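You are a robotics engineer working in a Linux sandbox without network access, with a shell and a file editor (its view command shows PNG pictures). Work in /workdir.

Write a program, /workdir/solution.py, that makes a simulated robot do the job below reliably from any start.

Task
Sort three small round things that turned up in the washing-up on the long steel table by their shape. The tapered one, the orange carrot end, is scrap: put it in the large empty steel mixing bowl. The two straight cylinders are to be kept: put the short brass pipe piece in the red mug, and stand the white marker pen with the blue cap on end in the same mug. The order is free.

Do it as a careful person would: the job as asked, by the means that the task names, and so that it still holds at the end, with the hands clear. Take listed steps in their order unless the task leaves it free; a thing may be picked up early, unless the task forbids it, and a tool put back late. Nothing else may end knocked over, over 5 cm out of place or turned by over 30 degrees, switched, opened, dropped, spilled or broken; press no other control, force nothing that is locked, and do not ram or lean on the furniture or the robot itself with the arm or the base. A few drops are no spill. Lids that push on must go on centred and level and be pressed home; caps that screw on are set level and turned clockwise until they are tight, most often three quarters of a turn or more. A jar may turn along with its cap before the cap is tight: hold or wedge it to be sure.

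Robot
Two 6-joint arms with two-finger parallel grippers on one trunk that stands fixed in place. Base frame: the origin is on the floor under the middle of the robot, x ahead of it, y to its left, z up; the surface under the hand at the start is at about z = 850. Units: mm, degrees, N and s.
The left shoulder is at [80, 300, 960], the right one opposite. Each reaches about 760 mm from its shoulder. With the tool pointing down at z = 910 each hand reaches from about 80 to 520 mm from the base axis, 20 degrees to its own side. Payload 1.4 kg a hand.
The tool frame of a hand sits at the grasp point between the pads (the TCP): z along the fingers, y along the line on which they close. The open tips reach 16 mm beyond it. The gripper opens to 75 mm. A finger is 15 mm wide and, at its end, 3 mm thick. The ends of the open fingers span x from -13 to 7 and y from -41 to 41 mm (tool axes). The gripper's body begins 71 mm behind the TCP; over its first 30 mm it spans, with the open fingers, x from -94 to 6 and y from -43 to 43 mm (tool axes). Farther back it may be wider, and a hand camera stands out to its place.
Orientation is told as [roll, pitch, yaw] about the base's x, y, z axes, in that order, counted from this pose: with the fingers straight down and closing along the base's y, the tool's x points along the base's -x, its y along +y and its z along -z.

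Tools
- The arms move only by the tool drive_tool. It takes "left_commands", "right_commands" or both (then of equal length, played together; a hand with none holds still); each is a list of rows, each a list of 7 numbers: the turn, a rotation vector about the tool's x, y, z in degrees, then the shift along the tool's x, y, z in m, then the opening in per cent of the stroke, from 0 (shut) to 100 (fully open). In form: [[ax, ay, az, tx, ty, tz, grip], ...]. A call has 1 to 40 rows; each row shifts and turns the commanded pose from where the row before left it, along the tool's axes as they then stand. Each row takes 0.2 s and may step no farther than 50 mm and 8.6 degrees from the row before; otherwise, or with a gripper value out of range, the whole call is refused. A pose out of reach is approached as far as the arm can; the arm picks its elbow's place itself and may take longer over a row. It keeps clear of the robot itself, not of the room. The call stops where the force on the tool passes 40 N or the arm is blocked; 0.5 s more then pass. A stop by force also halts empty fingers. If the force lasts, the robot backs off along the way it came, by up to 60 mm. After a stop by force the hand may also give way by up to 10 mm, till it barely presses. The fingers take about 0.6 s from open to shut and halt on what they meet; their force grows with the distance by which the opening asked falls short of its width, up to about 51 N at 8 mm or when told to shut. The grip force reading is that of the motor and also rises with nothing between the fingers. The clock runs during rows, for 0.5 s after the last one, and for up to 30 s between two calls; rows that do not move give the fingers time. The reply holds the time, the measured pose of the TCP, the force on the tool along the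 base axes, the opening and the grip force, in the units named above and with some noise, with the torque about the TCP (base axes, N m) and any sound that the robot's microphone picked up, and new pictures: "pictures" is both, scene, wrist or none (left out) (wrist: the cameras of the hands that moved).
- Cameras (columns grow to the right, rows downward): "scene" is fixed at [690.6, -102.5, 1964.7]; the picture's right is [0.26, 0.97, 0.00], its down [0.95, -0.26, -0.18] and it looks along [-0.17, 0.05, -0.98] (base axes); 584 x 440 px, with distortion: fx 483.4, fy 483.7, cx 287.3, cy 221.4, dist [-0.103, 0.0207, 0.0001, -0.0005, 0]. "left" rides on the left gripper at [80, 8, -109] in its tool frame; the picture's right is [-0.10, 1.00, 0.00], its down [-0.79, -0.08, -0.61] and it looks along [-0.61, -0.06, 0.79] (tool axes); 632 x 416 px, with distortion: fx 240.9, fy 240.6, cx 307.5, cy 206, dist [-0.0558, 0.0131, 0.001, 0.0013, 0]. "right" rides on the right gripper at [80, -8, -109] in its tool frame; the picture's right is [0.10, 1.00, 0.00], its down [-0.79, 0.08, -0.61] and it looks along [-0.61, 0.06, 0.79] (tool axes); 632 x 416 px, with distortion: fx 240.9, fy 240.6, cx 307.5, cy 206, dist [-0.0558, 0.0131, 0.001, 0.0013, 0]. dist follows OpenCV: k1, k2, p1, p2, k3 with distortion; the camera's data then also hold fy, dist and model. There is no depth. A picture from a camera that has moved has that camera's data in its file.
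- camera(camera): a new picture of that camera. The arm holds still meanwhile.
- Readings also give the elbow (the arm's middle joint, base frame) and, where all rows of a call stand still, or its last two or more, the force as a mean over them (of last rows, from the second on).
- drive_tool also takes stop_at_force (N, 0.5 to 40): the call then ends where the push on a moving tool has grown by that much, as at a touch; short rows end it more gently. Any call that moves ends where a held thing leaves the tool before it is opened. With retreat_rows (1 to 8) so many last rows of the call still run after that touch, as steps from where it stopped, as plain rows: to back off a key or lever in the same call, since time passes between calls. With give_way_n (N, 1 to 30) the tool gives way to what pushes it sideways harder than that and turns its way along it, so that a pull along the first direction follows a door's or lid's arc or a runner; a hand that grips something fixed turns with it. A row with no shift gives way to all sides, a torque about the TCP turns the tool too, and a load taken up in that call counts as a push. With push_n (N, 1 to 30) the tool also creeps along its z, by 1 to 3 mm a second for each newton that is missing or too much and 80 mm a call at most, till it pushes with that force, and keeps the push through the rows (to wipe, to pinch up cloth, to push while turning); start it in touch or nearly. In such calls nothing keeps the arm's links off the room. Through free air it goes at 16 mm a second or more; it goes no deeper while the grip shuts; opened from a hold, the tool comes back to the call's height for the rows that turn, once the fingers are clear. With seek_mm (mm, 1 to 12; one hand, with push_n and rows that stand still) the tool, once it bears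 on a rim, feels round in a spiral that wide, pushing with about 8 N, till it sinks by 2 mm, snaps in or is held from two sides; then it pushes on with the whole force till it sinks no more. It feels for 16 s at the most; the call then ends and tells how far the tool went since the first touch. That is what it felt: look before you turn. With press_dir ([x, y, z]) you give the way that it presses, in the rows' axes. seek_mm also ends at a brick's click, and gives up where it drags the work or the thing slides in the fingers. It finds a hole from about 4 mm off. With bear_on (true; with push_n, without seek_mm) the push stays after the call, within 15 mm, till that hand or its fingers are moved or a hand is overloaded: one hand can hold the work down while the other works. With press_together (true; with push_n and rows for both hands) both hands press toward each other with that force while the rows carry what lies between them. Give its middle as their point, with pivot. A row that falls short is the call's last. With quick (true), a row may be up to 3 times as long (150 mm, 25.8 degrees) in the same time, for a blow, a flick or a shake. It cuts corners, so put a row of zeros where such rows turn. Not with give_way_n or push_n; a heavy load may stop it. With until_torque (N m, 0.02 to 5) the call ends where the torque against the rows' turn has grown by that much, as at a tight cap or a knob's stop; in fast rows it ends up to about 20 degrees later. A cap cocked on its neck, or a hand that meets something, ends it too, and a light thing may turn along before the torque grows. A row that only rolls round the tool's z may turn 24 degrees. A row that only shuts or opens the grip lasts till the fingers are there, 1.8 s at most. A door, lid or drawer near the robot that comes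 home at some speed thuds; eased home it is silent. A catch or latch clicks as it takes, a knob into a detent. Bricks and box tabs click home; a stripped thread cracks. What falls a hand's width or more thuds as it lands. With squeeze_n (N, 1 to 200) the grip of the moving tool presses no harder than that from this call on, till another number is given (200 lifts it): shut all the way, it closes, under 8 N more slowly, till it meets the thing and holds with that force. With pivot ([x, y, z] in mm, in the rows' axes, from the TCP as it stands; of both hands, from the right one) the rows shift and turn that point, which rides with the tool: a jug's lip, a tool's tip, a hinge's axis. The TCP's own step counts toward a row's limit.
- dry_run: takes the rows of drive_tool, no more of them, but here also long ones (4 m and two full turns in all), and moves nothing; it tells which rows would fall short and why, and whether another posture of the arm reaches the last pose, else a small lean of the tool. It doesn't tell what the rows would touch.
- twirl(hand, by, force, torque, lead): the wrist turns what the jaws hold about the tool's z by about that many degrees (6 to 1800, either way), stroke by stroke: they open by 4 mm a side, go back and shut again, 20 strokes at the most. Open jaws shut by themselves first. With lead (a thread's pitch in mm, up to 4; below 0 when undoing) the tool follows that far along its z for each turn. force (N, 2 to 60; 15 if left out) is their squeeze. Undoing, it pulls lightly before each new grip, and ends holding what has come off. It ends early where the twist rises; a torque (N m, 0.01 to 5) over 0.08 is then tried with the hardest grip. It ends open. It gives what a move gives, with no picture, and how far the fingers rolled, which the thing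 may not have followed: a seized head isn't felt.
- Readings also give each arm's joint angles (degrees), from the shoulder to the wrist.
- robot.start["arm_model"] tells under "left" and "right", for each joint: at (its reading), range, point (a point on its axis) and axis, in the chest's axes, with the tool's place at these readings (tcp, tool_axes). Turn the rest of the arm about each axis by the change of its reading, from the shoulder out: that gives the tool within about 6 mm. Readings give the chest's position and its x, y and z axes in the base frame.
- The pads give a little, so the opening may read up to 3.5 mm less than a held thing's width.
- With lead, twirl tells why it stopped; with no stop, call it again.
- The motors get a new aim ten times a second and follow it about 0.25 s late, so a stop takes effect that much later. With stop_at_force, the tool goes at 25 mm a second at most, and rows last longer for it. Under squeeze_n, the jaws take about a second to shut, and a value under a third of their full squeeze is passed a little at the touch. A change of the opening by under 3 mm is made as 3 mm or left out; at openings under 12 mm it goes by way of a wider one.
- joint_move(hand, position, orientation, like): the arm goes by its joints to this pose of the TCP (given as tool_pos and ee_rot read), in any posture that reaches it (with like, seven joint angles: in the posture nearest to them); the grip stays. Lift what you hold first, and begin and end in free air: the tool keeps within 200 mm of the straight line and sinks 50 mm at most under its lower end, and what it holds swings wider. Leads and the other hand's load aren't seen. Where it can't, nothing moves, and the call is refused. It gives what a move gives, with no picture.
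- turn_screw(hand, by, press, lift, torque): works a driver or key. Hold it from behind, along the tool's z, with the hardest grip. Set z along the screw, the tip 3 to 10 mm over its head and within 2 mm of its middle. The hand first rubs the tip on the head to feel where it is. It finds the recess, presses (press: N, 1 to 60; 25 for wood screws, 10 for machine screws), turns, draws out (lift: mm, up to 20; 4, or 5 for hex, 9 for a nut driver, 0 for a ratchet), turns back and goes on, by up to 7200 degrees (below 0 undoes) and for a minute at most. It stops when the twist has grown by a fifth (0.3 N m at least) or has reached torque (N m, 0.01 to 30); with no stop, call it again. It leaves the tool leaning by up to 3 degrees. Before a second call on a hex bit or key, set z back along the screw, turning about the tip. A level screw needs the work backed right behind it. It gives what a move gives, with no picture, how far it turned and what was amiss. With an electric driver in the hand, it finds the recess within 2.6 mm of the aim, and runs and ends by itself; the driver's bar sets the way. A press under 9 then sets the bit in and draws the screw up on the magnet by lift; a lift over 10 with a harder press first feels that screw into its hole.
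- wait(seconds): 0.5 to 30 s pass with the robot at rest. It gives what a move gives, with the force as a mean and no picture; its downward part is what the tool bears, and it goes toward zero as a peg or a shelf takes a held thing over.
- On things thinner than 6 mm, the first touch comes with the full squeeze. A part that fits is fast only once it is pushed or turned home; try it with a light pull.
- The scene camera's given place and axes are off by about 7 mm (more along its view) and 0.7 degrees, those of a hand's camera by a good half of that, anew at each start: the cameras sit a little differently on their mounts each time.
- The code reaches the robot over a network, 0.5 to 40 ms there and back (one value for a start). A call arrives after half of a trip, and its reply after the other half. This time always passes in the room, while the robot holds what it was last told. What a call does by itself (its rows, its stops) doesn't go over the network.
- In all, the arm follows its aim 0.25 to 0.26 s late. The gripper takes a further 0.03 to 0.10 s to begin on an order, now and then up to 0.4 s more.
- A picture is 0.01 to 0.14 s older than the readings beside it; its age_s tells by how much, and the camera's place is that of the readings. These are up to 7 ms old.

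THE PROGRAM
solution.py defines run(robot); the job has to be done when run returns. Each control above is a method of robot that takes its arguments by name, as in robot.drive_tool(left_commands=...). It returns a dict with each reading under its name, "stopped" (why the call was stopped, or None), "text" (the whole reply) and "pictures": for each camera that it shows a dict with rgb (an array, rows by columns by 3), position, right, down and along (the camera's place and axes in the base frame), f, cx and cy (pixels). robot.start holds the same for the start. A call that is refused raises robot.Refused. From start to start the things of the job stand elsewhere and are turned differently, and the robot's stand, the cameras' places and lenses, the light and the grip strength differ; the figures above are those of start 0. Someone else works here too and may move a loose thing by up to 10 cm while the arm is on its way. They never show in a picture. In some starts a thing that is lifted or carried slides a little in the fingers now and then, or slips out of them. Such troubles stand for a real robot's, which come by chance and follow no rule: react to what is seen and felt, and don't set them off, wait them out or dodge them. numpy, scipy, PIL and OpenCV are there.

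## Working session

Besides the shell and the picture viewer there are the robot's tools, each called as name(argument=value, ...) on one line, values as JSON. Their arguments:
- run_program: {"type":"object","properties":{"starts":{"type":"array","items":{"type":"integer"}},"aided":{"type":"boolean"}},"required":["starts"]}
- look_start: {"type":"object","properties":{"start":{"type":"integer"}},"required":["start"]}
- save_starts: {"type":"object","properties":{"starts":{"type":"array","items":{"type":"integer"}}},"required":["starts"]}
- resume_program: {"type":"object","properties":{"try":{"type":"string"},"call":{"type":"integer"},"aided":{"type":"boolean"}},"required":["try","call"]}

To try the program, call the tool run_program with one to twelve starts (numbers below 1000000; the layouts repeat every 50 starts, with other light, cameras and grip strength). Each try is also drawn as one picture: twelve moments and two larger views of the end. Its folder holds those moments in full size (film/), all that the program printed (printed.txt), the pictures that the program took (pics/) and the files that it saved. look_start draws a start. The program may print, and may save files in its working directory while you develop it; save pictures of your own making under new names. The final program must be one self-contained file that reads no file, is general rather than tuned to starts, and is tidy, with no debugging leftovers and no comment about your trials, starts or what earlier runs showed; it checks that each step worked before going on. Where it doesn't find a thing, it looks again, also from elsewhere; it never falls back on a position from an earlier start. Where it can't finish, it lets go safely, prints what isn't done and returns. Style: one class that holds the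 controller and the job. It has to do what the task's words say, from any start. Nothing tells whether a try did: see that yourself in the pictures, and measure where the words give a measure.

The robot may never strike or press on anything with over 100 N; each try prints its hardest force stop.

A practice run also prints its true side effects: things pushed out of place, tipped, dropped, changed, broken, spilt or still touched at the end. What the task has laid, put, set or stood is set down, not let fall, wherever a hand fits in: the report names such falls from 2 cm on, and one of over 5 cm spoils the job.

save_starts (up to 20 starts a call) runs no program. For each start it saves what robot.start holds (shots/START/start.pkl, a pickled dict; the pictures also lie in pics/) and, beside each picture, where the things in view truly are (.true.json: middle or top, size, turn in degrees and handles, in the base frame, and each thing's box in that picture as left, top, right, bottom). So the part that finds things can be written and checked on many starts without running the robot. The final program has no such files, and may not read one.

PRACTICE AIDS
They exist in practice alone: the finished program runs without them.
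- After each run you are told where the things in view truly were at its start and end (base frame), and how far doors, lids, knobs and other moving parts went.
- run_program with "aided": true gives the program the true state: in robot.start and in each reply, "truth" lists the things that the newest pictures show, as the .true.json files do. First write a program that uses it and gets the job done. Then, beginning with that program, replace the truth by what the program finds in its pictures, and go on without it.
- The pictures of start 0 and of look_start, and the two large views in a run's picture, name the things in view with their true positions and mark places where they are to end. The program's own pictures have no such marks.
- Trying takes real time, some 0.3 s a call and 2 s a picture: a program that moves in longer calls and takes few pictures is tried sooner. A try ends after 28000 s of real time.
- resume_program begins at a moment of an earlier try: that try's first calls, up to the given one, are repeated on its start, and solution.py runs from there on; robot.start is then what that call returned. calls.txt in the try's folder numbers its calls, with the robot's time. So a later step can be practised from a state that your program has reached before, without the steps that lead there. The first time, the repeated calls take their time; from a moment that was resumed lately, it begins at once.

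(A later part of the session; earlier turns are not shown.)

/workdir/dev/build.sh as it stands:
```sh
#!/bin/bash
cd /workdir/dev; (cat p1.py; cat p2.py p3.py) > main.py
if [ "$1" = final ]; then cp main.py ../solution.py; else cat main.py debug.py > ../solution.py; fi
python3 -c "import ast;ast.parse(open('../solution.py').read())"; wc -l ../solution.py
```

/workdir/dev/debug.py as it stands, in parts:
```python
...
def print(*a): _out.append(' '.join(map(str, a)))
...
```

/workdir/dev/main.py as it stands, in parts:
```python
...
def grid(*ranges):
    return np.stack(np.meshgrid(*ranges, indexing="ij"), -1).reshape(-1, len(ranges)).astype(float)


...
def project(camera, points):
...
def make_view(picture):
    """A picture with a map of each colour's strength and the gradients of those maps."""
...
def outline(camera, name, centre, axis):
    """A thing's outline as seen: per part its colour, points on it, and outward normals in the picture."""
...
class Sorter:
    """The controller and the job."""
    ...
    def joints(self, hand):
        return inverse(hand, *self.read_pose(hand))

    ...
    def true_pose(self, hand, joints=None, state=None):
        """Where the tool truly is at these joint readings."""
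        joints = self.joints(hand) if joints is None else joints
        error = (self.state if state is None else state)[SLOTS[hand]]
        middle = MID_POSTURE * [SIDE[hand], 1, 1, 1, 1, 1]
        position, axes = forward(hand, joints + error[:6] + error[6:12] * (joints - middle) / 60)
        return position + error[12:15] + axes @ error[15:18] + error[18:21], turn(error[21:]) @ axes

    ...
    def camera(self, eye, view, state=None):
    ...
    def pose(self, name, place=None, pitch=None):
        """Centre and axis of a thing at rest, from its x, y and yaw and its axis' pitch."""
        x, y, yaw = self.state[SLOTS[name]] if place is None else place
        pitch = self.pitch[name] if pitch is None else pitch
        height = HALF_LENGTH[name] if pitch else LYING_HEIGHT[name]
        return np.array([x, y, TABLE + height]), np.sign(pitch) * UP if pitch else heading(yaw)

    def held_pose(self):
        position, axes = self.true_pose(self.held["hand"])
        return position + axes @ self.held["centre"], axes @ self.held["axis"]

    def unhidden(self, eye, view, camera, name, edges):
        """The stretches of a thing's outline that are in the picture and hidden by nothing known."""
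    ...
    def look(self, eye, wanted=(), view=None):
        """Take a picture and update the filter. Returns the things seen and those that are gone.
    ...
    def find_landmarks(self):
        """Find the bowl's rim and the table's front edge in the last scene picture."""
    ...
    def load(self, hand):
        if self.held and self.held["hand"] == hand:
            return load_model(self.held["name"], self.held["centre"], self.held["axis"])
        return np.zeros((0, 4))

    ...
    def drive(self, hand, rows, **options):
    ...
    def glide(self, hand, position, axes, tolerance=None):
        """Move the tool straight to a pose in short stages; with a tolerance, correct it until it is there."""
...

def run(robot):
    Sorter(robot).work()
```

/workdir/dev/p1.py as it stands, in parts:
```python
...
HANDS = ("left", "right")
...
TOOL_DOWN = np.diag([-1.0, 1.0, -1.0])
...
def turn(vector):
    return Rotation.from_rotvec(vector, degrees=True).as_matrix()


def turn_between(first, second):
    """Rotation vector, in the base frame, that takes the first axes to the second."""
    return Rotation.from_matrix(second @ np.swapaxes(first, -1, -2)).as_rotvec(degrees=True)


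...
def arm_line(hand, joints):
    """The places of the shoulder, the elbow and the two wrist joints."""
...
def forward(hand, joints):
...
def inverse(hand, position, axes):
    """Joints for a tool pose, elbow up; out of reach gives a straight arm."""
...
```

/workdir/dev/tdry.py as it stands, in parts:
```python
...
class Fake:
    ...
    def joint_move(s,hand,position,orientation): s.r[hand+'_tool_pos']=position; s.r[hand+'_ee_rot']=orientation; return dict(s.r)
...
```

```bash
cd /workdir/dev && python3 - <<'E'
import pickle,numpy as np
exec(open('p1.py').read())
np.set_printoptions(precision=2,suppress=True,linewidth=200)
L=[e for e in pickle.load(open('../runs/009_start4/log.pkl','rb')) if e[0]!='look']
def rp(r,h): return np.array(r[h+'_tool_pos']),Rotation.from_euler('xyz',r[h+'_ee_rot'],degrees=True).as_matrix()@TOOL_DOWN
for i in (60,62,63,64,65,66,67,68,70,71,72,73,75,76,77,78,79,80,81,82):
    r=L[i][2]; print(i,inverse('left',*rp(r,'left')),r['left_joint angles'],r['left_ft_force'],r['left_ft_torque'])
print(L[63][2]['text'][:900])
for i,(n,k,r) in enumerate(L):
    for t in r.get('truth') or []:
        if t['name']=='brass nipple' and i>94 and n=='camera': print(i,t['centre'],t.get('size'),end='; ')
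print([t for t in L[106][2]['truth'] if t['name']=='brass nipple'])
E
```

```text
60 [-13.81  18.44  94.47  33.25 -29.56  33.93] [13.8, 18.5, 0.0, 94.5, 33.2, 60.4, -33.9] [-0.3, -0.8, -2.5] [0.01, -0.05, 0.06]
62 [-17.93  44.65  41.    51.11 -10.54   6.68] [17.9, 44.6, 0.0, 41.0, 51.1, 79.4, -6.7] [-10.1, 3.2, -4.6] [-0.04, -0.04, -0.05]
63 [-20.01  53.81  30.4   54.75  -2.97  -0.61] [20.0, 53.9, 0.0, 30.3, 54.8, 87.1, 0.7] [-2.3, 0.2, -0.8] [0.01, -0.05, -0.05]
64 [-20.05  54.45  29.82  55.67  -2.93  -1.04] [20.1, 54.5, 0.0, 29.8, 55.7, 87.1, 1.1] [1.8, -0.3, 0.6] [0.01, 0.0, -0.05]
65 [-20.1   55.28  29.71  56.26  -2.77  -0.78] [20.1, 55.4, 0.0, 29.5, 56.4, 87.2, 0.8] [-7.3, 2.2, -3.5] [-0.03, -0.07, -0.01]
66 [-20.15  54.38  26.68  56.29  -3.26  -0.7 ] [20.1, 54.2, 0.0, 27.2, 56.0, 86.7, 0.7] [6.1, -2.4, 2.0] [0.03, 0.0, -0.04]
67 [-21.84  47.75  41.63  50.32   5.91 -11.37] [21.8, 47.7, 0.0, 41.8, 50.2, 95.9, 11.4] [12.5, -3.7, 3.7] [0.03, 0.09, -0.09]
68 [-21.62  46.86  42.05  49.55   5.85 -11.37] [21.6, 46.8, 0.0, 42.1, 49.5, 95.9, 11.4] [-0.3, 0.2, -1.5] [-0.03, -0.01, -0.03]
70 [-21.7   48.23  44.87  46.81   5.82 -11.22] [21.7, 48.2, 0.0, 44.9, 46.8, 95.8, 11.2] [9.0, -3.2, 2.5] [0.06, 0.06, 0.02]
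71 [-21.39  47.82  49.71  41.39   4.82 -10.76] [21.4, 47.8, 0.0, 49.8, 41.4, 94.8, 10.8] [1.2, 0.0, -0.5] [0.04, 0.03, 0.02]
72 [-21.24  47.57  47.62  43.43   4.91 -10.97] [21.2, 47.6, 0.0, 47.6, 43.5, 94.9, 11.0] [-3.2, 0.7, -2.2] [-0.04, -0.06, -0.03]
73 [-21.57  48.12  47.4   42.83   5.35 -11.25] [21.6, 48.0, 0.0, 47.6, 42.7, 95.3, 11.3] [2.0, -0.5, 1.8] [0.01, 0.09, -0.06]
75 [-21.31  48.67  51.57  38.45   4.94 -11.26] [21.3, 48.7, 0.0, 51.5, 38.5, 95.0, 11.3] [1.7, -1.3, 1.8] [0.05, 0.06, -0.04]
76 [-21.37  49.14  51.38  37.73   5.27 -11.22] [21.4, 49.1, 0.0, 51.5, 37.7, 95.3, 11.2] [-1.3, 0.1, 0.8] [-0.03, 0.04, 0.01]
77 [-21.42  49.18  52.94  36.54   5.26 -11.26] [21.4, 49.2, 0.0, 53.0, 36.5, 95.2, 11.2] [1.2, 0.3, 0.7] [0.02, 0.04, 0.02]
78 [-21.46  49.08  52.75  37.03   5.21 -11.17] [21.5, 49.1, 0.0, 52.7, 37.1, 95.3, 11.2] [-2.4, 0.7, -1.0] [-0.03, 0.04, 0.0]
79 [-21.49  49.59  51.29  37.18   5.32 -11.2 ] [21.5, 49.6, 0.0, 51.2, 37.2, 95.4, 11.2] [-2.7, 1.0, 0.5] [-0.03, 0.06, -0.04]
80 [-21.43  49.54  51.61  36.81   5.37 -11.22] [21.4, 49.5, 0.0, 51.7, 36.7, 95.4, 11.2] [6.1, -3.5, 1.6] [0.04, 0.03, 0.05]
81 [-21.4   49.46  53.16  35.95   5.36 -11.23] [21.4, 49.5, 0.0, 53.1, 36.0, 95.4, 11.2] [7.1, -4.6, 0.3] [0.02, 0.07, 0.0]
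82 [-21.33  48.71  52.12  38.62   5.17 -11.47] [21.3, 48.7, 0.0, 52.1, 38.7, 95.2, 11.5] [-5.4, 1.8, -5.1] [-0.04, -0.09, -0.01]
time: 156.6
left_tool_pos: [616.1, 87.8, 990.3]
left_ee_rot: [-3.5, -41.0, -19.2]
left_ft_force: [-2.3, 0.2, -0.8]
left_ft_torque: [0.01, -0.05, -0.05]
left_opening: 21.6
left_gripper_force: 42.7
left_joint angles: [20.0, 53.9, 0.0, 30.3, 54.8, 87.1, 0.7]
left_elbow: [278.9, 220.0, 1116.1]
right_tool_pos: [371.6, -518.7, 1148.7]
right_ee_rot: [-0.6, -74.6, -34.3]
right_ft_force: [0.5, -0.4, 1.1]
right_ft_torque: [0.0, 0.0, -0.03]
right_opening: 75.0
right_gripper_force: 0.1
right_joint angles: [-35.1, -23.6, 0.0, 115.2, 13.8, 89.9, -0.2]
right_elbow: [-9.9, -251.0, 1202.1]
left joints allow a turn about the tool's z of: [120.0, -120.0]
chest position: [-0.0, 0.1, 960.1]
chest axes: [[1.0, 0.0, 0.0], [0.0, 1.0, 0.0], [0.0, 0.0, 1.0]]
95 [621.0, 89.0, 901.0] [32.0, 28.0, 40.0]; 102 [612.0, 92.0, 877.0] [32.0, 28.0, 40.0]; 106 [612.0, 92.0, 877.0] [32.0, 28.0, 40.0]; 112 [612.0, 92.0, 877.0] [32.0, 28.0, 40.0]; 115 [612.0, 92.0, 877.0] [32.0, 28.0, 40.0]; 119 [612.0, 92.0, 877.0] [32.0, 28.0, 40.0]; 126 [612.0, 92.0, 877.0] [32.0, 28.0, 40.0]; 131 [612.0, 92.0, 877.0] [32.0, 28.0, 40.0]; 134 [612.0, 92.0, 877.0] [32.0, 28.0, 40.0]; 138 [612.0, 92.0, 877.0] [32.0, 28.0, 40.0]; 147 [612.0, 92.0, 877.0] [32.0, 28.0, 40.0]; 152 [612.0, 92.0, 877.0] [32.0, 28.0, 40.0]; 157 [612.0, 92.0, 877.0] [32.0, 28.0, 40.0]; 160 [612.0, 92.0, 877.0] [32.0, 28.0, 40.0]; 163 [612.0, 92.0, 877.0] [32.0, 28.0, 40.0]; 172 [612.0, 92.0, 877.0] [32.0, 28.0, 40.0]; 176 [612.0, 92.0, 877.0] [32.0, 28.0, 40.0]; 195 [615.0, 91.0, 877.0] [32.0, 28.0, 40.0]; 200 [615.0, 91.0, 877.0] [32.0, 28.0, 40.0]; 238 [617.0, 90.0, 877.0] [32.0, 28.0, 40.0]; 249 [625.0, 87.0, 877.0] [32.0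, 28.0, 40.0]; 278 [625.0, 87.0, 877.0] [32.0, 28.0, 40.0]; [{'name': 'brass nipple', 'centre': [612.0, 92.0, 877.0], 'size': [32.0, 28.0, 40.0], 'yaw': 51.0, 'tilt': 0, 'foot_top_z': [857.0, 897.0]}]
```

```bash
cd /workdir/dev && cat > tsv2.py <<'E'
import pickle,sys,numpy as np
exec(open('p1.py').read())
np.set_printoptions(precision=2,suppress=True,linewidth=200,floatmode='fixed',sign=' ')
def rp(r,h): return np.array(r[h+'_tool_pos']),Rotation.from_euler('xyz',r[h+'_ee_rot'],degrees=True).as_matrix()@TOOL_DOWN
def load(run):
    L=[e for e in pickle.load(open(f'../runs/{run}/log.pkl','rb')) if e[0]!='look']
    cmd={h:rp(L[0][2],h) for h in HANDS}; q={h:inverse(h,*cmd[h]) for h in HANDS}; out=[]
    for i,(n,k,r) in enumerate(L):
        if n=='joint_move': h=k['hand']; cmd[h]=np.array(k['position']),Rotation.from_euler('xyz',k['orientation'],degrees=True).as_matrix()@TOOL_DOWN
        elif n=='drive_tool':
            h='left' if 'left_commands' in k else 'right'; p,R=cmd[h]
            for row in k[h+'_commands']: p=p+R@row[3:6]*1000; R=R@turn(row[:3])
            cmd[h]=p,R
        else: continue
        q1=inverse(h,*rp(r,h)); qc=inverse(h,*cmd[h]); p0,R0=forward(h,q1)
        J=np.array([np.r_[(forward(h,q1+.01*e)[0]-p0)/1000/np.radians(.01),turn_between(R0,forward(h,q1+.01*e)[1])/.01] for e in np.eye(6)])
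        tau=-J@np.r_[r[h+'_ft_force'],r[h+'_ft_torque']]
        out.append(dict(i=i,h=h,q=q1,mv=q1-q[h],lead=qc-q1,tau=tau,qc=qc,n=n,cmd=cmd[h])); q[h]=q1
    return out
if __name__=='__main__':
    rng=[tuple(map(int,a.split('-'))) for a in sys.argv[2:]]
    for o in load(sys.argv[1]):
        if any(a<=o['i']<=b for a,b in rng): print(o['i'],f"{o['q'][2]:.0f}",'mv',o['mv'][1:4],'lead',o['lead'][1:4],'tau',o['tau'][1:4])
E
python3 tsv2.py 009_start4 43-95
```

```text
43 97 mv [ 38.03 -18.11  17.10] lead [ 0.87 -1.26  0.94] tau [ 0.07 -0.40 -0.37]
44 95 mv [ 4.25 -2.75  2.31] lead [ 0.62 -0.55  0.41] tau [-0.58 -1.75 -1.19]
45 95 mv [-0.12  0.04  0.47] lead [-0.61  0.65 -1.03] tau [ 0.31  0.84  0.54]
47 97 mv [ 1.56  2.10 -4.67] lead [ 0.96  0.01 -0.23] tau [ 0.81  0.76  0.26]
48 98 mv [ 2.18  0.89 -3.50] lead [ 1.10 -0.12 -0.18] tau [ 0.70 -0.10 -0.36]
50 98 mv [ 2.22  0.04 -1.60] lead [ 0.71  0.09 -0.78] tau [-0.11 -0.72 -0.54]
51 98 mv [ 1.63  0.13 -3.06] lead [ 0.85  0.05 -0.11] tau [ 0.39  0.12 -0.06]
52 98 mv [ 0.06  0.17  0.22] lead [ 0.82 -0.12  0.72] tau [ 0.51  0.38  0.12]
54 98 mv [ 0.03 -0.28  1.13] lead [ 0.82 -0.68  0.09] tau [-0.05 -1.14 -0.88]
55 97 mv [ 0.39 -0.51 -0.52] lead [ 0.43 -0.23 -0.29] tau [-0.17 -0.77 -0.56]
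56 98 mv [-0.36  0.42 -0.38] lead [-0.65  0.07  0.08] tau [-0.03  0.78  0.63]
57 98 mv [-0.08  0.11 -0.03] lead [-0.57 -0.04  0.11] tau [-0.23  0.30  0.36]
58 97 mv [-2.23 -0.48  4.03] lead [-1.26 -0.44  0.08] tau [-1.09 -0.81 -0.21]
59 97 mv [-3.57 -0.54  3.96] lead [-0.71 -0.94  0.06] tau [-1.30 -1.11 -0.33]
60 94 mv [-1.74 -2.26  4.47] lead [-1.04 -0.44 -0.21] tau [-1.03 -0.85 -0.22]
62 41 mv [ 26.21 -53.46  17.86] lead [ 0.96 -1.49  0.39] tau [-1.85 -2.98 -2.71]
63 30 mv [  9.16 -10.60   3.64] lead [ 1.83 -3.17  1.32] tau [-0.35 -0.53 -0.52]
64 30 mv [ 0.64 -0.58  0.92] lead [ 1.89 -3.40  1.42] tau [ 0.29  0.44  0.45]
65 30 mv [ 0.83 -0.11  0.60] lead [ 1.31 -3.29  1.19] tau [-1.80 -2.18 -1.96]
66 27 mv [-0.90 -3.03  0.03] lead [-0.55 -0.26 -0.37] tau [ 0.85  1.43  1.60]
67 42 mv [-6.63 14.95 -5.96] lead [-0.96 -0.33 -0.40] tau [ 1.61  3.19  3.10]
68 42 mv [-0.90  0.42 -0.78] lead [-0.26 -1.40  0.35] tau [-0.81 -0.59 -0.24]
70 45 mv [ 1.37  2.82 -2.73] lead [ 0.34  0.65 -1.18] tau [ 1.23  2.42  2.25]
71 50 mv [-0.40  4.84 -5.42] lead [-0.45 -0.73 -0.32] tau [-0.32 -0.03  0.13]
72 48 mv [-0.25 -2.09  2.04] lead [-0.20 -0.18 -0.36] tau [-1.16 -1.31 -0.88]
73 47 mv [ 0.55 -0.21 -0.59] lead [ 0.37  0.79 -1.45] tau [ 0.94  0.94  0.57]
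75 52 mv [ 0.55  4.17 -4.39] lead [ 0.33 -1.01  0.12] tau [ 1.00  1.00  0.58]
76 51 mv [ 0.47 -0.19 -0.72] lead [ 0.46  0.54 -1.16] tau [ 0.41  0.04 -0.18]
77 53 mv [ 0.04  1.56 -1.19] lead [ 0.48 -0.32 -0.60] tau [ 0.39  0.42  0.25]
78 53 mv [-0.11 -0.18  0.50] lead [ 0.61 -0.85 -0.10] tau [-0.67 -0.90 -0.67]
79 51 mv [ 0.51 -1.47  0.14] lead [ 0.21  0.35 -1.04] tau [ 0.18 -0.42 -0.58]
80 52 mv [-0.05  0.32 -0.37] lead [-0.76  0.62 -0.92] tau [ 1.06  1.93  1.61]
81 53 mv [-0.08  1.55 -0.85] lead [-0.90 -0.40 -0.05] tau [ 0.37  1.73  1.70]
82 52 mv [-0.75 -1.04  2.67] lead [-1.08 -1.39  0.68] tau [-2.96 -2.94 -1.73]
83 47 mv [-1.31 -4.94  5.23] lead [-0.57 -0.57 -0.36] tau [ 0.73  2.10  2.09]
84 44 mv [-0.13 -3.53  3.06] lead [ 0.71 -0.77  0.08] tau [-1.58 -1.93 -1.46]
85 39 mv [ 0.59 -4.99  4.60] lead [ 0.90 -1.08  0.29] tau [-1.49 -2.49 -2.36]
86 40 mv [-0.89  1.35 -1.46] lead [-0.05 -0.86 -0.02] tau [-0.42  0.67  1.14]
87 40 mv [ 0.29  0.10  0.53] lead [ 1.17 -1.78  0.59] tau [-2.64 -4.03 -3.61]
89 45 mv [ 0.21  5.10 -4.71] lead [-0.65 -0.39 -0.54] tau [ 1.36  3.20  3.11]
90 48 mv [ 0.48  3.22 -4.19] lead [ 0.67  0.29 -0.87] tau [ 1.15  1.71  1.34]
92 51 mv [ 0.48  2.65 -3.03] lead [ 0.75 -0.20 -0.50] tau [ 0.46  0.31  0.09]
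93 54 mv [ 0.35  2.49 -2.73] lead [ 1.01 -0.90 -0.21] tau [ 0.96  1.03  0.65]
94 53 mv [ 0.37 -0.93  0.56] lead [ 0.81 -1.20  0.28] tau [-1.60 -2.41 -1.84]
```

```bash
cd /workdir/dev && ls ../runs | tail -3 && cat > x1.py <<'E'

import pickle
def run(robot):
    S = Sorter(robot); S.scene = make_view(robot.start["pictures"]["scene"]); S.find_landmarks(); h = 'left'
    p, R = S.true_pose(h); S.glide(h, p + [-20, 0, 130.], turn([0, -25., 0]) @ R)
    out = []
    def jm(q):
        p, R = forward(h, q); S.reading = robot.joint_move(hand=h, position=p.tolist(), orientation=Rotation.from_matrix(R @ TOOL_DOWN).as_euler('xyz', degrees=True).tolist()); S.command[h] = p, R
    def go(q, n=1, hold=1):
        p, R = S.command[h]; a, A = forward(h, q); w = R.T @ turn_between(R, A)
        S.drive(h, [[*(w / n).tolist(), *((R @ turn(w * i / n)).T @ (a - p) / n / 1000).tolist(), 100.] for i in range(n)] + [[0.] * 6 + [100.]] * hold); S.command[h] = a, A
    for q0 in (np.array([-15., 42, 48, 40, 0, 0]), np.array([-10., 14, 92, 25, 0, 0])):
        for j in (1, 2, 3):
            jm(q0); q = q0.copy()
            for d in [1] * 10 + [-1] * 16 + [1] * 8:
                q[j] += 0.25 * d; go(q); out.append((j, q0, q.copy(), S.joints(h)))
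    pickle.dump(out, open('st.pkl', 'wb'))
E
python3 - <<'E'
s=open('/workdir/dev/main.py').read()
open('/workdir/solution.py','w').write(s[:s.index('def run(robot)')]+open('/workdir/dev/x1.py').read())
E
```

```text
007_start5
008_start4
009_start4
```

run_program(starts=[4], aided=true)

```text
start 4: the program ran to its end; ended at 200 s after 216 calls; force stops 0; side effects: none; picture: runs/010_start4/film.png
truly, at the start (base frame, mm): carrot end middle [514.0, 40.0, 867.0], turned 38.0 degrees; large mixing bowl middle [558.0, -275.0, 908.0], turned -90.0 degrees; brass nipple middle [503.0, 107.0, 870.0], turned 18.0 degrees; mug middle [611.0, 77.0, 896.0], turned -84.0 degrees; marker pen middle [552.0, 207.0, 859.0], turned 128.0 degrees; stemmed glass middle [715.0, -455.0, 918.0], turned -90.0 degrees; brass stand middle [762.0, -195.0, 970.0], turned -82.0 degrees; long tongs middle [494.0, -627.0, 863.0], turned -77.0 degrees; teaspoon middle [815.0, -341.0, 971.0], turned -86.0 degrees; table spoon middle [820.0, -305.0, 1000.0], turned -110.0 degrees; serving spoon middle [687.0, -549.0, 1004.0], turned 99.0 degrees; table fork middle [820.0, -316.0, 986.0], turned -96.0 degrees; tongs arm middle [543.0, -640.0, 860.0], turned to -0.0 degrees (shut 0.0, open 14.0); serving spoon middle [650.0, -572.0, 993.0], turned 136.0 degrees; table fork middle [811.0, -352.0, 1004.0], turned -68.0 degrees; griddle turner middle [573.0, -645.0, 996.0], turned -75.0 degrees
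truly, at the end (base frame, mm): carrot end middle [514.0, 40.0, 867.0], turned 38.0 degrees; large mixing bowl middle [558.0, -275.0, 908.0], turned -90.0 degrees; brass nipple middle [503.0, 107.0, 870.0], turned 18.0 degrees; mug middle [611.0, 77.0, 896.0], turned -84.0 degrees; marker pen middle [552.0, 207.0, 859.0], turned 128.0 degrees; stemmed glass middle [715.0, -455.0, 918.0], turned -90.0 degrees; brass stand middle [762.0, -195.0, 970.0], turned -82.0 degrees; shallow crate middle [860.0, 148.0, 977.0], turned 91.0 degrees; shallow crate middle [860.0, 151.0, 1062.0], turned -90.0 degrees; long tongs middle [494.0, -627.0, 863.0], turned -77.0 degrees; teaspoon middle [815.0, -341.0, 971.0], turned -86.0 degrees; table spoon middle [820.0, -305.0, 1000.0], turned -110.0 degrees; serving spoon middle [687.0, -549.0, 1004.0], turned 99.0 degrees; table fork middle [820.0, -316.0, 986.0], turned -96.0 degrees; tongs arm middle [543.0, -640.0, 860.0], turned to -0.0 degrees (shut 0.0, open 14.0); serving spoon middle [650.0, -572.0, 993.0], turned 136.0 degrees
truly, parts that move: tongs arm turns from 0 (shut) to 14 (open) degrees: -0 at the start, -0 to -0 on the way, -0 at the end
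```

```bash
cd /workdir/dev && python3 - <<'E'
import pickle,numpy as np
import matplotlib; matplotlib.use('Agg'); import matplotlib.pyplot as plt
o=pickle.load(open('../runs/010_start4/st.pkl','rb'))
f,ax=plt.subplots(2,3,figsize=(15,8))
for k in range(6):
    s=o[34*k:34*k+34]; j=s[0][0]; a=ax.flat[k]
    a.plot([e[2][j]-e[1][j] for e in s],'k--')
    for m,c in ((1,'r'),(2,'g'),(3,'b')): a.plot([e[3][m]-e[1][m] for e in s],c+'.-',label=f'J{m+1}')
    a.set_title(f'step J{j+1}, elbow {s[0][1][2]}'); a.grid(); a.legend()
plt.tight_layout(); plt.savefig('m1.png',dpi=75)
E
```

```text
Traceback (most recent call last):
  File "<stdin>", line 2, in <module>
ModuleNotFoundError: No module named 'matplotlib'
```

View /workdir/dev/m1.png

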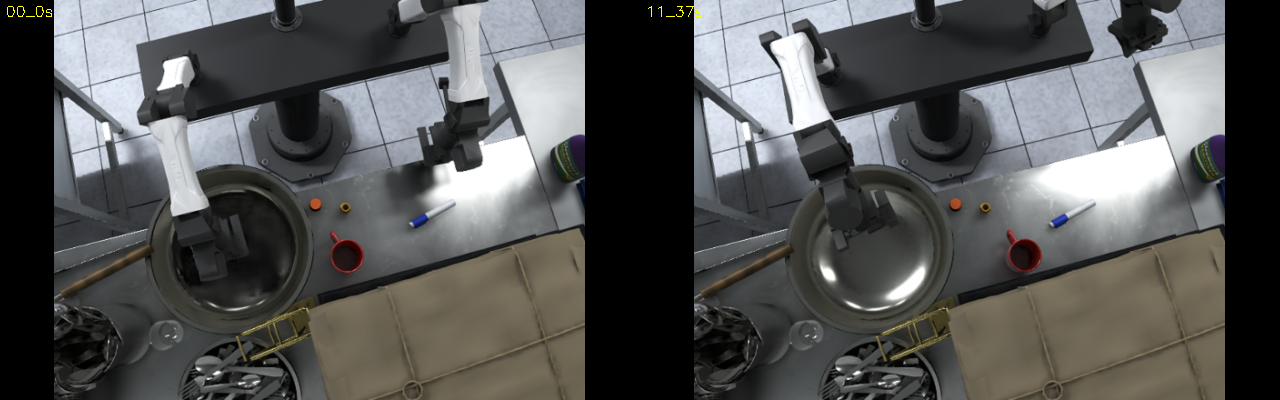

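```bash
cd /workdir/dev && python3 - <<'E'
import pickle,numpy as np
o=pickle.load(open('../runs/010_start4/st.pkl','rb'))
for k in range(6):
    s=o[34*k:34*k+34]; j=s[0][0]
    print(f'step J{j+1} elbow {s[0][1][2]} (x0.1 deg)')
    print(' cmd',' '.join(f"{10*(e[2][j]-e[1][j]):3.0f}" for e in s))
    for m in (1,2,3): print(f' J{m+1} ',' '.join(f"{10*(e[3][m]-e[1][m]):3.0f}" for e in s))
E
```

```text
step J2 elbow 48.0 (x0.1 deg)
 cmd   2   5   8  10  12  15  18  20  22  25  22  20  18  15  12  10   8   5   2   0  -2  -5  -8 -10 -12 -15 -12 -10  -8  -5  -2   0   2   5
 J2   -7  -7   0   0   6   6   9  14  15  17  16  16  16  16  16  16  16  13  11   8   7   3  -2  -4  -9 -10 -10  -9  -9  -8  -8  -8  -7  -6
 J3    9  18   5   5   1   1   3   0  -0  -0   1   2  -1  -4  -0  -0  -1   2   4   5   3   4   5   8   7   4   5   8   3   1   5   4   3   2
 J4   -5  -8  -2  -3   1  -1  -1   1  -1  -1   1  -4   2   5  -2  -0   1   0  -0  -2   1  -0  -2  -3  -4  -0  -2  -2   4   4  -1   3   3   1
step J3 elbow 48.0 (x0.1 deg)
 cmd   2   5   8  10  12  15  18  20  22  25  22  20  18  15  12  10   8   5   2   0  -2  -5  -8 -10 -12 -15 -12 -10  -8  -5  -2   0   2   5
 J2   -4  -4  -4  -2  -4  -3  -3  -2  -2  -2  -3  -2  -3  -2  -2  -2  -0   0   1  -0   1  -1  -0   1   1   1   1   1   2   2   3   3   2   4
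 J3   -2   9  14   9  17  19  20  21  22  29  29  16  17  15   9   7   1  -3  -5  -6 -12 -13  -9 -20 -23 -15 -14 -15  -1 -11 -10   5   3   2
 J4    4  -0  -5   2  -2  -2  -4  -2  -1  -3  -4   4  -0   1   4   4   6   6   6   7   9   8   3   8   6   0  -0   3  -4   6   4  -4   3   3
step J4 elbow 48.0 (x0.1 deg)
 cmd   2   5   8  10  12  15  18  20  22  25  22  20  18  15  12  10   8   5   2   0  -2  -5  -8 -10 -12 -15 -12 -10  -8  -5  -2   0   2   5
 J2    2   1   1   1   0   0   0   1   3   3   2   1   2   2   0   1   1   1   1   1   1   1   2   1   2   2   1   2   3   1   1   1   2   2
 J3   -0   0   1  -2   0  -5  -4  -5  -0  -1   2  -5  -6  -1   2  -0  -5  -4  -5  -4  -6  -6  -1  -6  -7   2   3   5   3   1  -1   2   6   3
 J4    3   2  10  12  10  20  18  20  22  22  21  24  23  17  15  15  15   9   6   5   3   3  -5  -4  -6 -16 -14 -15 -14  -3  -3  -3  -3   3
step J2 elbow 92.0 (x0.1 deg)
 cmd   2   5   8  10  12  15  18  20  22  25  22  20  18  15  12  10   8   5   2   0  -2  -5  -8 -10 -12 -15 -12 -10  -8  -5  -2   0   2   5
 J2    8   8   9   9   8   9  14  16  16  18  18  17  18  17  17  17  15  12   9   9   9   2   3   1  -1  -4  -4  -4  -4  -4  -4  -4  -3   1
 J3   -1   0  -2  -2   1   0   0   1   1   1   1   1  -0   0   0   0   1   1   1  -0  -0   0  -0  -2  -1  -1  -2  -2  -2  -1  -0   3   4   3
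 J4    1  -1   3   2  -3  -2  -3  -3  -3  -2  -1  -0   0   2   2  -1   0  -0   0   1   1  -2  -1   0  -0   1   2   3   3   1  -0  -4  -4  -1
step J3 elbow 92.0 (x0.1 deg)
 cmd   2   5   8  10  12  15  18  20  22  25  22  20  18  15  12  10   8   5   2   0  -2  -5  -8 -10 -12 -15 -12 -10  -8  -5  -2   0   2   5
 J2    1   0   0   1   1   1   0   0   0   0   0   1   1   1   1   1   0   1   0   1   0   0   1   0  -0  -1  -0   1   0   0   0   0  -0   1
 J3    1   5  11  12  13  14  22  24  25  26  27  26  24  18  17  15  13   8   5  -0   0  -2  -4  -5  -4 -13 -14 -11 -10  -7  -5  -2   3   4
 J4    0  -2  -4   2   1   1  -3  -5  -5  -1  -3  -3  -2   1   2  -2   0   2   3   4   4   2   1  -1  -2  -1   1   1   1   2   2   1   0   0
step J4 elbow 92.0 (x0.1 deg)
 cmd   2   5   8  10  12  15  18  20  22  25  22  20  18  15  12  10   8   5   2   0  -2  -5  -8 -10 -12 -15 -12 -10  -8  -5  -2   0   2   5
 J2    0  -0  -0   0   0   1   1   1   1   1   1   1   0   1   1   1   0   1   1   1   1   1   1   1   1   1   1   0   0   1   1   1   2   0
 J3    4   5   5   5   4   0   0  -2  -2  -3  -3  -3  -2  -2  -3  -3  -1  -2  -2  -2  -2  -2  -2  -3  -3  -2  -3  -2  -2  -2  -2  -2  -3  -1
 J4    0   4   5   5   7  14  14  20  23  24  24  24  18  18  14  14   8   8   5   5  -0  -0  -3  -4  -5  -5  -5  -7  -7  -4  -4  -1   3   1
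```

```bash
cd /workdir/dev && python3 - <<'E'
import pickle,numpy as np
exec(open('p1.py').read())
np.set_printoptions(precision=2,suppress=True,linewidth=220)
o=pickle.load(open('../runs/010_start4/st.pkl','rb'))
qc=np.array([e[2] for e in o]); qm=np.array([e[3] for e in o]); P,R=forward('left',qc)
def score(aim):
    res=[]
    for j in (1,2,3):
        best=min((np.sqrt(np.mean((np.clip(qm[:-1,j],aim[1:,j]-b-l,aim[1:,j]-b+l)-qm[1:,j])[np.arange(1,len(qm))%34>0]**2)),l,b) for l in np.arange(0,1.1,.05) for b in np.arange(-.3,.31,.05))
        res.append(best)
    return np.array(res).ravel()
print('none',score(qc))
E=Rotation.from_matrix(R@TOOL_DOWN).as_euler('xyz',degrees=True)
for g in (0.5,1,2,2.5):
  for a in (0,.5,1):
    R2=R if not a else Rotation.from_euler('xyz',np.round(E/a)*a,degrees=True).as_matrix()@TOOL_DOWN
    print(g,a,score(inverse('left',np.round(P/g)*g,R2)))
# radial residual of the wrist point
def span(q):
    l=arm_line('left',q); return np.linalg.norm(l[:,2]-l[:,0],axis=1)
for k in range(6): print((span(qm)-span(qc))[34*k:34*k+34].round(1))
E
python3 tsv.py 009_start4 96-97 120-122 141-143 167-168 268-269
```

```text
none [ 0.11  0.85 -0.05  0.31  0.35 -0.1   0.26  0.3  -0.15]
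0.5 0 [ 0.11  0.85 -0.    0.31  0.35 -0.1   0.26  0.25 -0.1 ]
0.5 0.5 [ 0.12  1.05  0.15  0.34  0.85 -0.3   0.29  0.65  0.05]
0.5 1 [ 0.13  1.05 -0.05  0.35  1.05 -0.05  0.28  1.05 -0.15]
1 0 [ 0.12  0.9  -0.    0.32  0.35 -0.1   0.25  0.3  -0.15]
1 0.5 [ 0.12  1.05  0.15  0.35  1.05 -0.25  0.29  0.7  -0.05]
1 1 [ 0.14  1.05 -0.    0.37  1.05 -0.1   0.27  1.05 -0.1 ]
2 0 [ 0.13  1.   -0.    0.34  0.6  -0.15  0.27  0.35 -0.15]
2 0.5 [ 0.12  1.05  0.1   0.35  1.   -0.3   0.29  0.65  0.05]
2 1 [ 0.12  1.05 -0.05  0.39  1.05  0.05  0.3   1.05 -0.1 ]
2.5 0 [ 0.12  0.9  -0.    0.33  0.7  -0.    0.27  0.4  -0.15]
2.5 0.5 [ 0.12  0.95  0.05  0.36  1.05 -0.3   0.31  0.75 -0.1 ]
2.5 1 [ 0.13  1.05 -0.05  0.39  1.05 -0.    0.28  1.05 -0.1 ]
[-1.3 -2.5 -0.7 -0.7 -0.1 -0.2 -0.4 -0.   0.   0.  -0.2 -0.3  0.1  0.6  0.   0.1  0.2 -0.3 -0.6 -0.7 -0.5 -0.6 -0.6 -1.1 -1.  -0.5 -0.7 -1.  -0.4 -0.1 -0.7 -0.5 -0.3 -0.3]
[ 0.6 -0.6 -0.9  0.2 -0.7 -0.5 -0.4 -0.2  0.1 -0.5 -1.   0.5  0.   0.   0.4  0.4  0.9  1.1  1.   0.8  1.3  1.1  0.1  1.2  1.3  0.   0.2  0.6 -0.9  0.8  1.  -0.7 -0.1  0.5]
[ 0.  -0.  -0.1  0.3 -0.   0.7  0.6  0.7  0.   0.1 -0.2  0.6  0.8  0.1 -0.3  0.   0.6  0.6  0.6  0.6  0.8  0.8  0.1  0.8  0.9 -0.3 -0.4 -0.6 -0.4 -0.1  0.1 -0.2 -0.8 -0.4]
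[ 0.3 -0.1  0.5  0.5 -0.4 -0.1 -0.1 -0.3 -0.3 -0.2 -0.3 -0.3  0.  -0.  -0.  -0.1 -0.2 -0.2 -0.2  0.1  0.  -0.1  0.   0.5  0.4  0.3  0.5  0.5  0.6  0.2  0.  -0.9 -1.1 -0.7]
[ 0.3 -0.  -1.  -0.6 -0.2  0.4 -1.2 -1.2 -0.8 -0.4 -1.2 -1.9 -1.8 -0.8 -1.2 -1.5 -1.5 -0.7 -0.7  0.1 -0.8 -0.9 -1.  -1.4 -2.5 -0.6  0.3  0.3  0.7  0.6  0.8  0.7 -0.1  0.2]
[-1.2 -1.4 -1.4 -1.3 -1.  -0.  -0.   0.6  0.6  0.7  0.7  0.7  0.5  0.5  0.7  0.7  0.4  0.4  0.6  0.7  0.7  0.7  0.5  0.7  0.7  0.7  0.7  0.7  0.6  0.6  0.6  0.6  0.9  0.3]
96 200.6 l 4 moved [ 0.03 -0.17  0.46 -0.59 -0.29  0.10] lead [ 0.28 -0.72 -0.26 -0.27 -0.32  0.20] z 933.0 F [13 -5  3]
97 201.9 l 3 moved [ 0.07 -0.00 -0.08  0.18 -0.18 -0.02] lead [ 0.21 -0.72 -0.17 -0.46 -0.14  0.22] z 933.2 F [ 5 -2  1]
120 259.6 r 4 moved [ 0.12  0.54 -1.23  0.71 -0.30  0.42] lead [ 0.04  0.11  0.78 -0.50 -0.12  0.12] z 882.6 F [-6 -5  0]
121 262.3 r 3 moved [-0.08  0.08  0.20 -0.41 -0.16 -0.05] lead [ 0.11  0.04  0.59 -0.09  0.04  0.18] z 881.4 F [-4 -4  0]
122 263.6 r 4 moved [ 0.50 -0.24 -1.59  2.95 -0.19  0.20] lead [ 0.22 -1.89  1.11 -0.68 -0.31  0.57] z 889.2 F [ 8  6 -1]
141 298.8 r 4 moved [ 0.04 -0.01 -0.35 -0.22  0.03 -0.22] lead [ 0.09  0.64 -1.09 -0.19 -0.08 -0.05] z 889.7 F [-6  1  0]
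142 300.1 r 3 moved [ 0.02 -0.01 -0.50  0.04  0.03 -0.01] lead [ 0.07  0.65 -0.59 -0.23 -0.11 -0.04] z 892.6 F [-2  0  0]
143 301.4 r 4 moved [ 0.01 -0.18 -3.89  3.96  0.01 -0.21] lead [ 0.07 -0.80 -0.73  0.42 -0.10  0.55] z 911.3 F [ 0  0 -2]
167 358.0 l 4 moved [-0.16  0.02  0.73 -0.19  0.14 -0.06] lead [-0.19 -0.44  0.47 -0.16  0.24 -0.25] z 871.3 F [-1  0  1]
168 361.1 l 3 moved [ 0.07 -0.04  0.05 -0.09  0.01  0.04] lead [-0.26 -0.40  0.42 -0.07  0.23 -0.29] z 871.4 F [ 2  0 -1]
268 536.0 l 4 moved [ 0.02 -0.03  0.17 -0.24  0.04  0.18] lead [ 0.08  1.38  1.41  1.74 -1.29  0.23] z 985.1 F [-3  2  3]
269 537.4 l 3 moved [-0.02  0.90  0.03  1.71 -0.41  0.06] lead [ 0.10  0.48  1.38  0.03 -0.88  0.17] z 971.5 F [ 0  0  2]
```

```bash
cd /workdir/dev
cat > rep.py <<'E'
import pickle,sys,numpy as np
exec(open('main.py').read())
np.set_printoptions(precision=1,suppress=True,linewidth=200)
class Rb: pass
def looks(run):
    L=pickle.load(open(f'../runs/{run}/log.pkl','rb')); n=-1; out={}; scene=None
    for name,k,r in L:
        if name=='look': out[n]=(k,pic.get(k['eye']),reading,truth,scene); continue
        n+=1
        if 'left_tool_pos' in r: reading=r
        if r.get('pictures'):
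            pic=r['pictures']; truth={t['name']:t for t in r.get('truth') or []}; scene=pic.get('scene',scene)
    return L[0][2],out
def restore(start,e):
    k,pic,reading,truth,scene=e
    rb=Rb(); rb.start=start; S=Sorter(rb); fresh=dict(S.__dict__); S.__dict__.update(pickle.loads(k['pre'])); S.reading=reading; S.scene=make_view(scene)
    return S,make_view(pic)
def overlay(S,eye,view,sc=3,box=None,extra={}):
    im=cv2.resize(view['rgb'].clip(0,255).astype(np.uint8)[...,::-1],None,fx=sc,fy=sc,interpolation=cv2.INTER_CUBIC); cam=S.camera(eye,view)
    poses={n:S.pose(n) for n in S.pitch}
    if S.held: poses[S.held['name']]=S.held_pose()
    poses.update(extra)
    for n,p in poses.items():
        for col,pts,o in S.unhidden(eye,view,cam,n,outline(cam,n,*p)):
            for u in project(cam,pts): cv2.circle(im,tuple(((u+.5)*sc).astype(int)),1,(0,255,0),-1)
    if box is not None: x,y,w,h=[int(v*sc) for v in box]; im=im[max(y,0):max(y,0)+h,max(x,0):max(x,0)+w]
    return im
def mont(ims,cols):
    H=max(i.shape[0] for i in ims); W=max(i.shape[1] for i in ims); out=np.zeros((H*(-(-len(ims)//cols)),W*cols,3),np.uint8)
    for i,m in enumerate(ims): out[i//cols*H:i//cols*H+m.shape[0],i%cols*W:i%cols*W+m.shape[1]]=m
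    cv2.imwrite('m1.png',out)
if __name__=='__main__':
    ims=[]; cache_={}
    for a in sys.argv[1:]:
        if '_' in a: run=a; start,E=looks(run); continue
        S,view=restore(start,E[int(a)]); k=E[int(a)][0]; r=S.look(k['eye'],k['wanted'],view); print(a,r,S.held and {x:S.held.get(x) for x in('centre','axis','support')})
        if k['eye']=='scene':
            u=project(S.camera('scene',view),S.pose('mug')[0] if 'mug' in S.pitch else np.array([S.front+100,50,850.])); im=overlay(S,'scene',view,4,(u[0]-70,u[1]-60,140,120))
        else: im=overlay(S,k['eye'],view,1.5,(120,0,380,320))
        cv2.putText(im,a,(5,20),0,.7,(0,255,255),2); ims.append(im)
    mont(ims,3)
E
python3 rep.py 009_start4 172 176 186 205 262 274 106 95 102
```

```text
172 (set(), set()) {'centre': array([42.8,  0. , 22.6]), 'axis': array([-1. ,  0. , -0.3]), 'support': np.float64(0.19046448020693307)}
176 (set(), set()) {'centre': array([42.8,  0. , 22.6]), 'axis': array([-1. ,  0. , -0.3]), 'support': np.float64(0.21197789425522878)}
186 ({'mug'}, set()) {'centre': array([42.8,  0. , 22.6]), 'axis': array([-1. ,  0. , -0.3]), 'support': np.float64(0.2251640007713244)}
205 (set(), set()) {'centre': array([46.1, -2.9, 22.6]), 'axis': array([-1. ,  0. , -0.2]), 'support': np.float64(0.7819137760120494)}
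262 ({'mug'}, set()) {'centre': array([46.2, -2.7, 21.6]), 'axis': array([-1. ,  0. , -0.2]), 'support': np.float64(0.20907293681838365)}
274 ({'mug'}, set()) None
106 ({'pen', 'mug', 'carrot'}, set()) None
95 ({'mug', 'carrot'}, set()) {'centre': array([12.8, -0. , 19.1]), 'axis': array([-0.7,  0. , -0.7]), 'support': np.float64(0.0)}
102 ({'mug'}, set()) None
```

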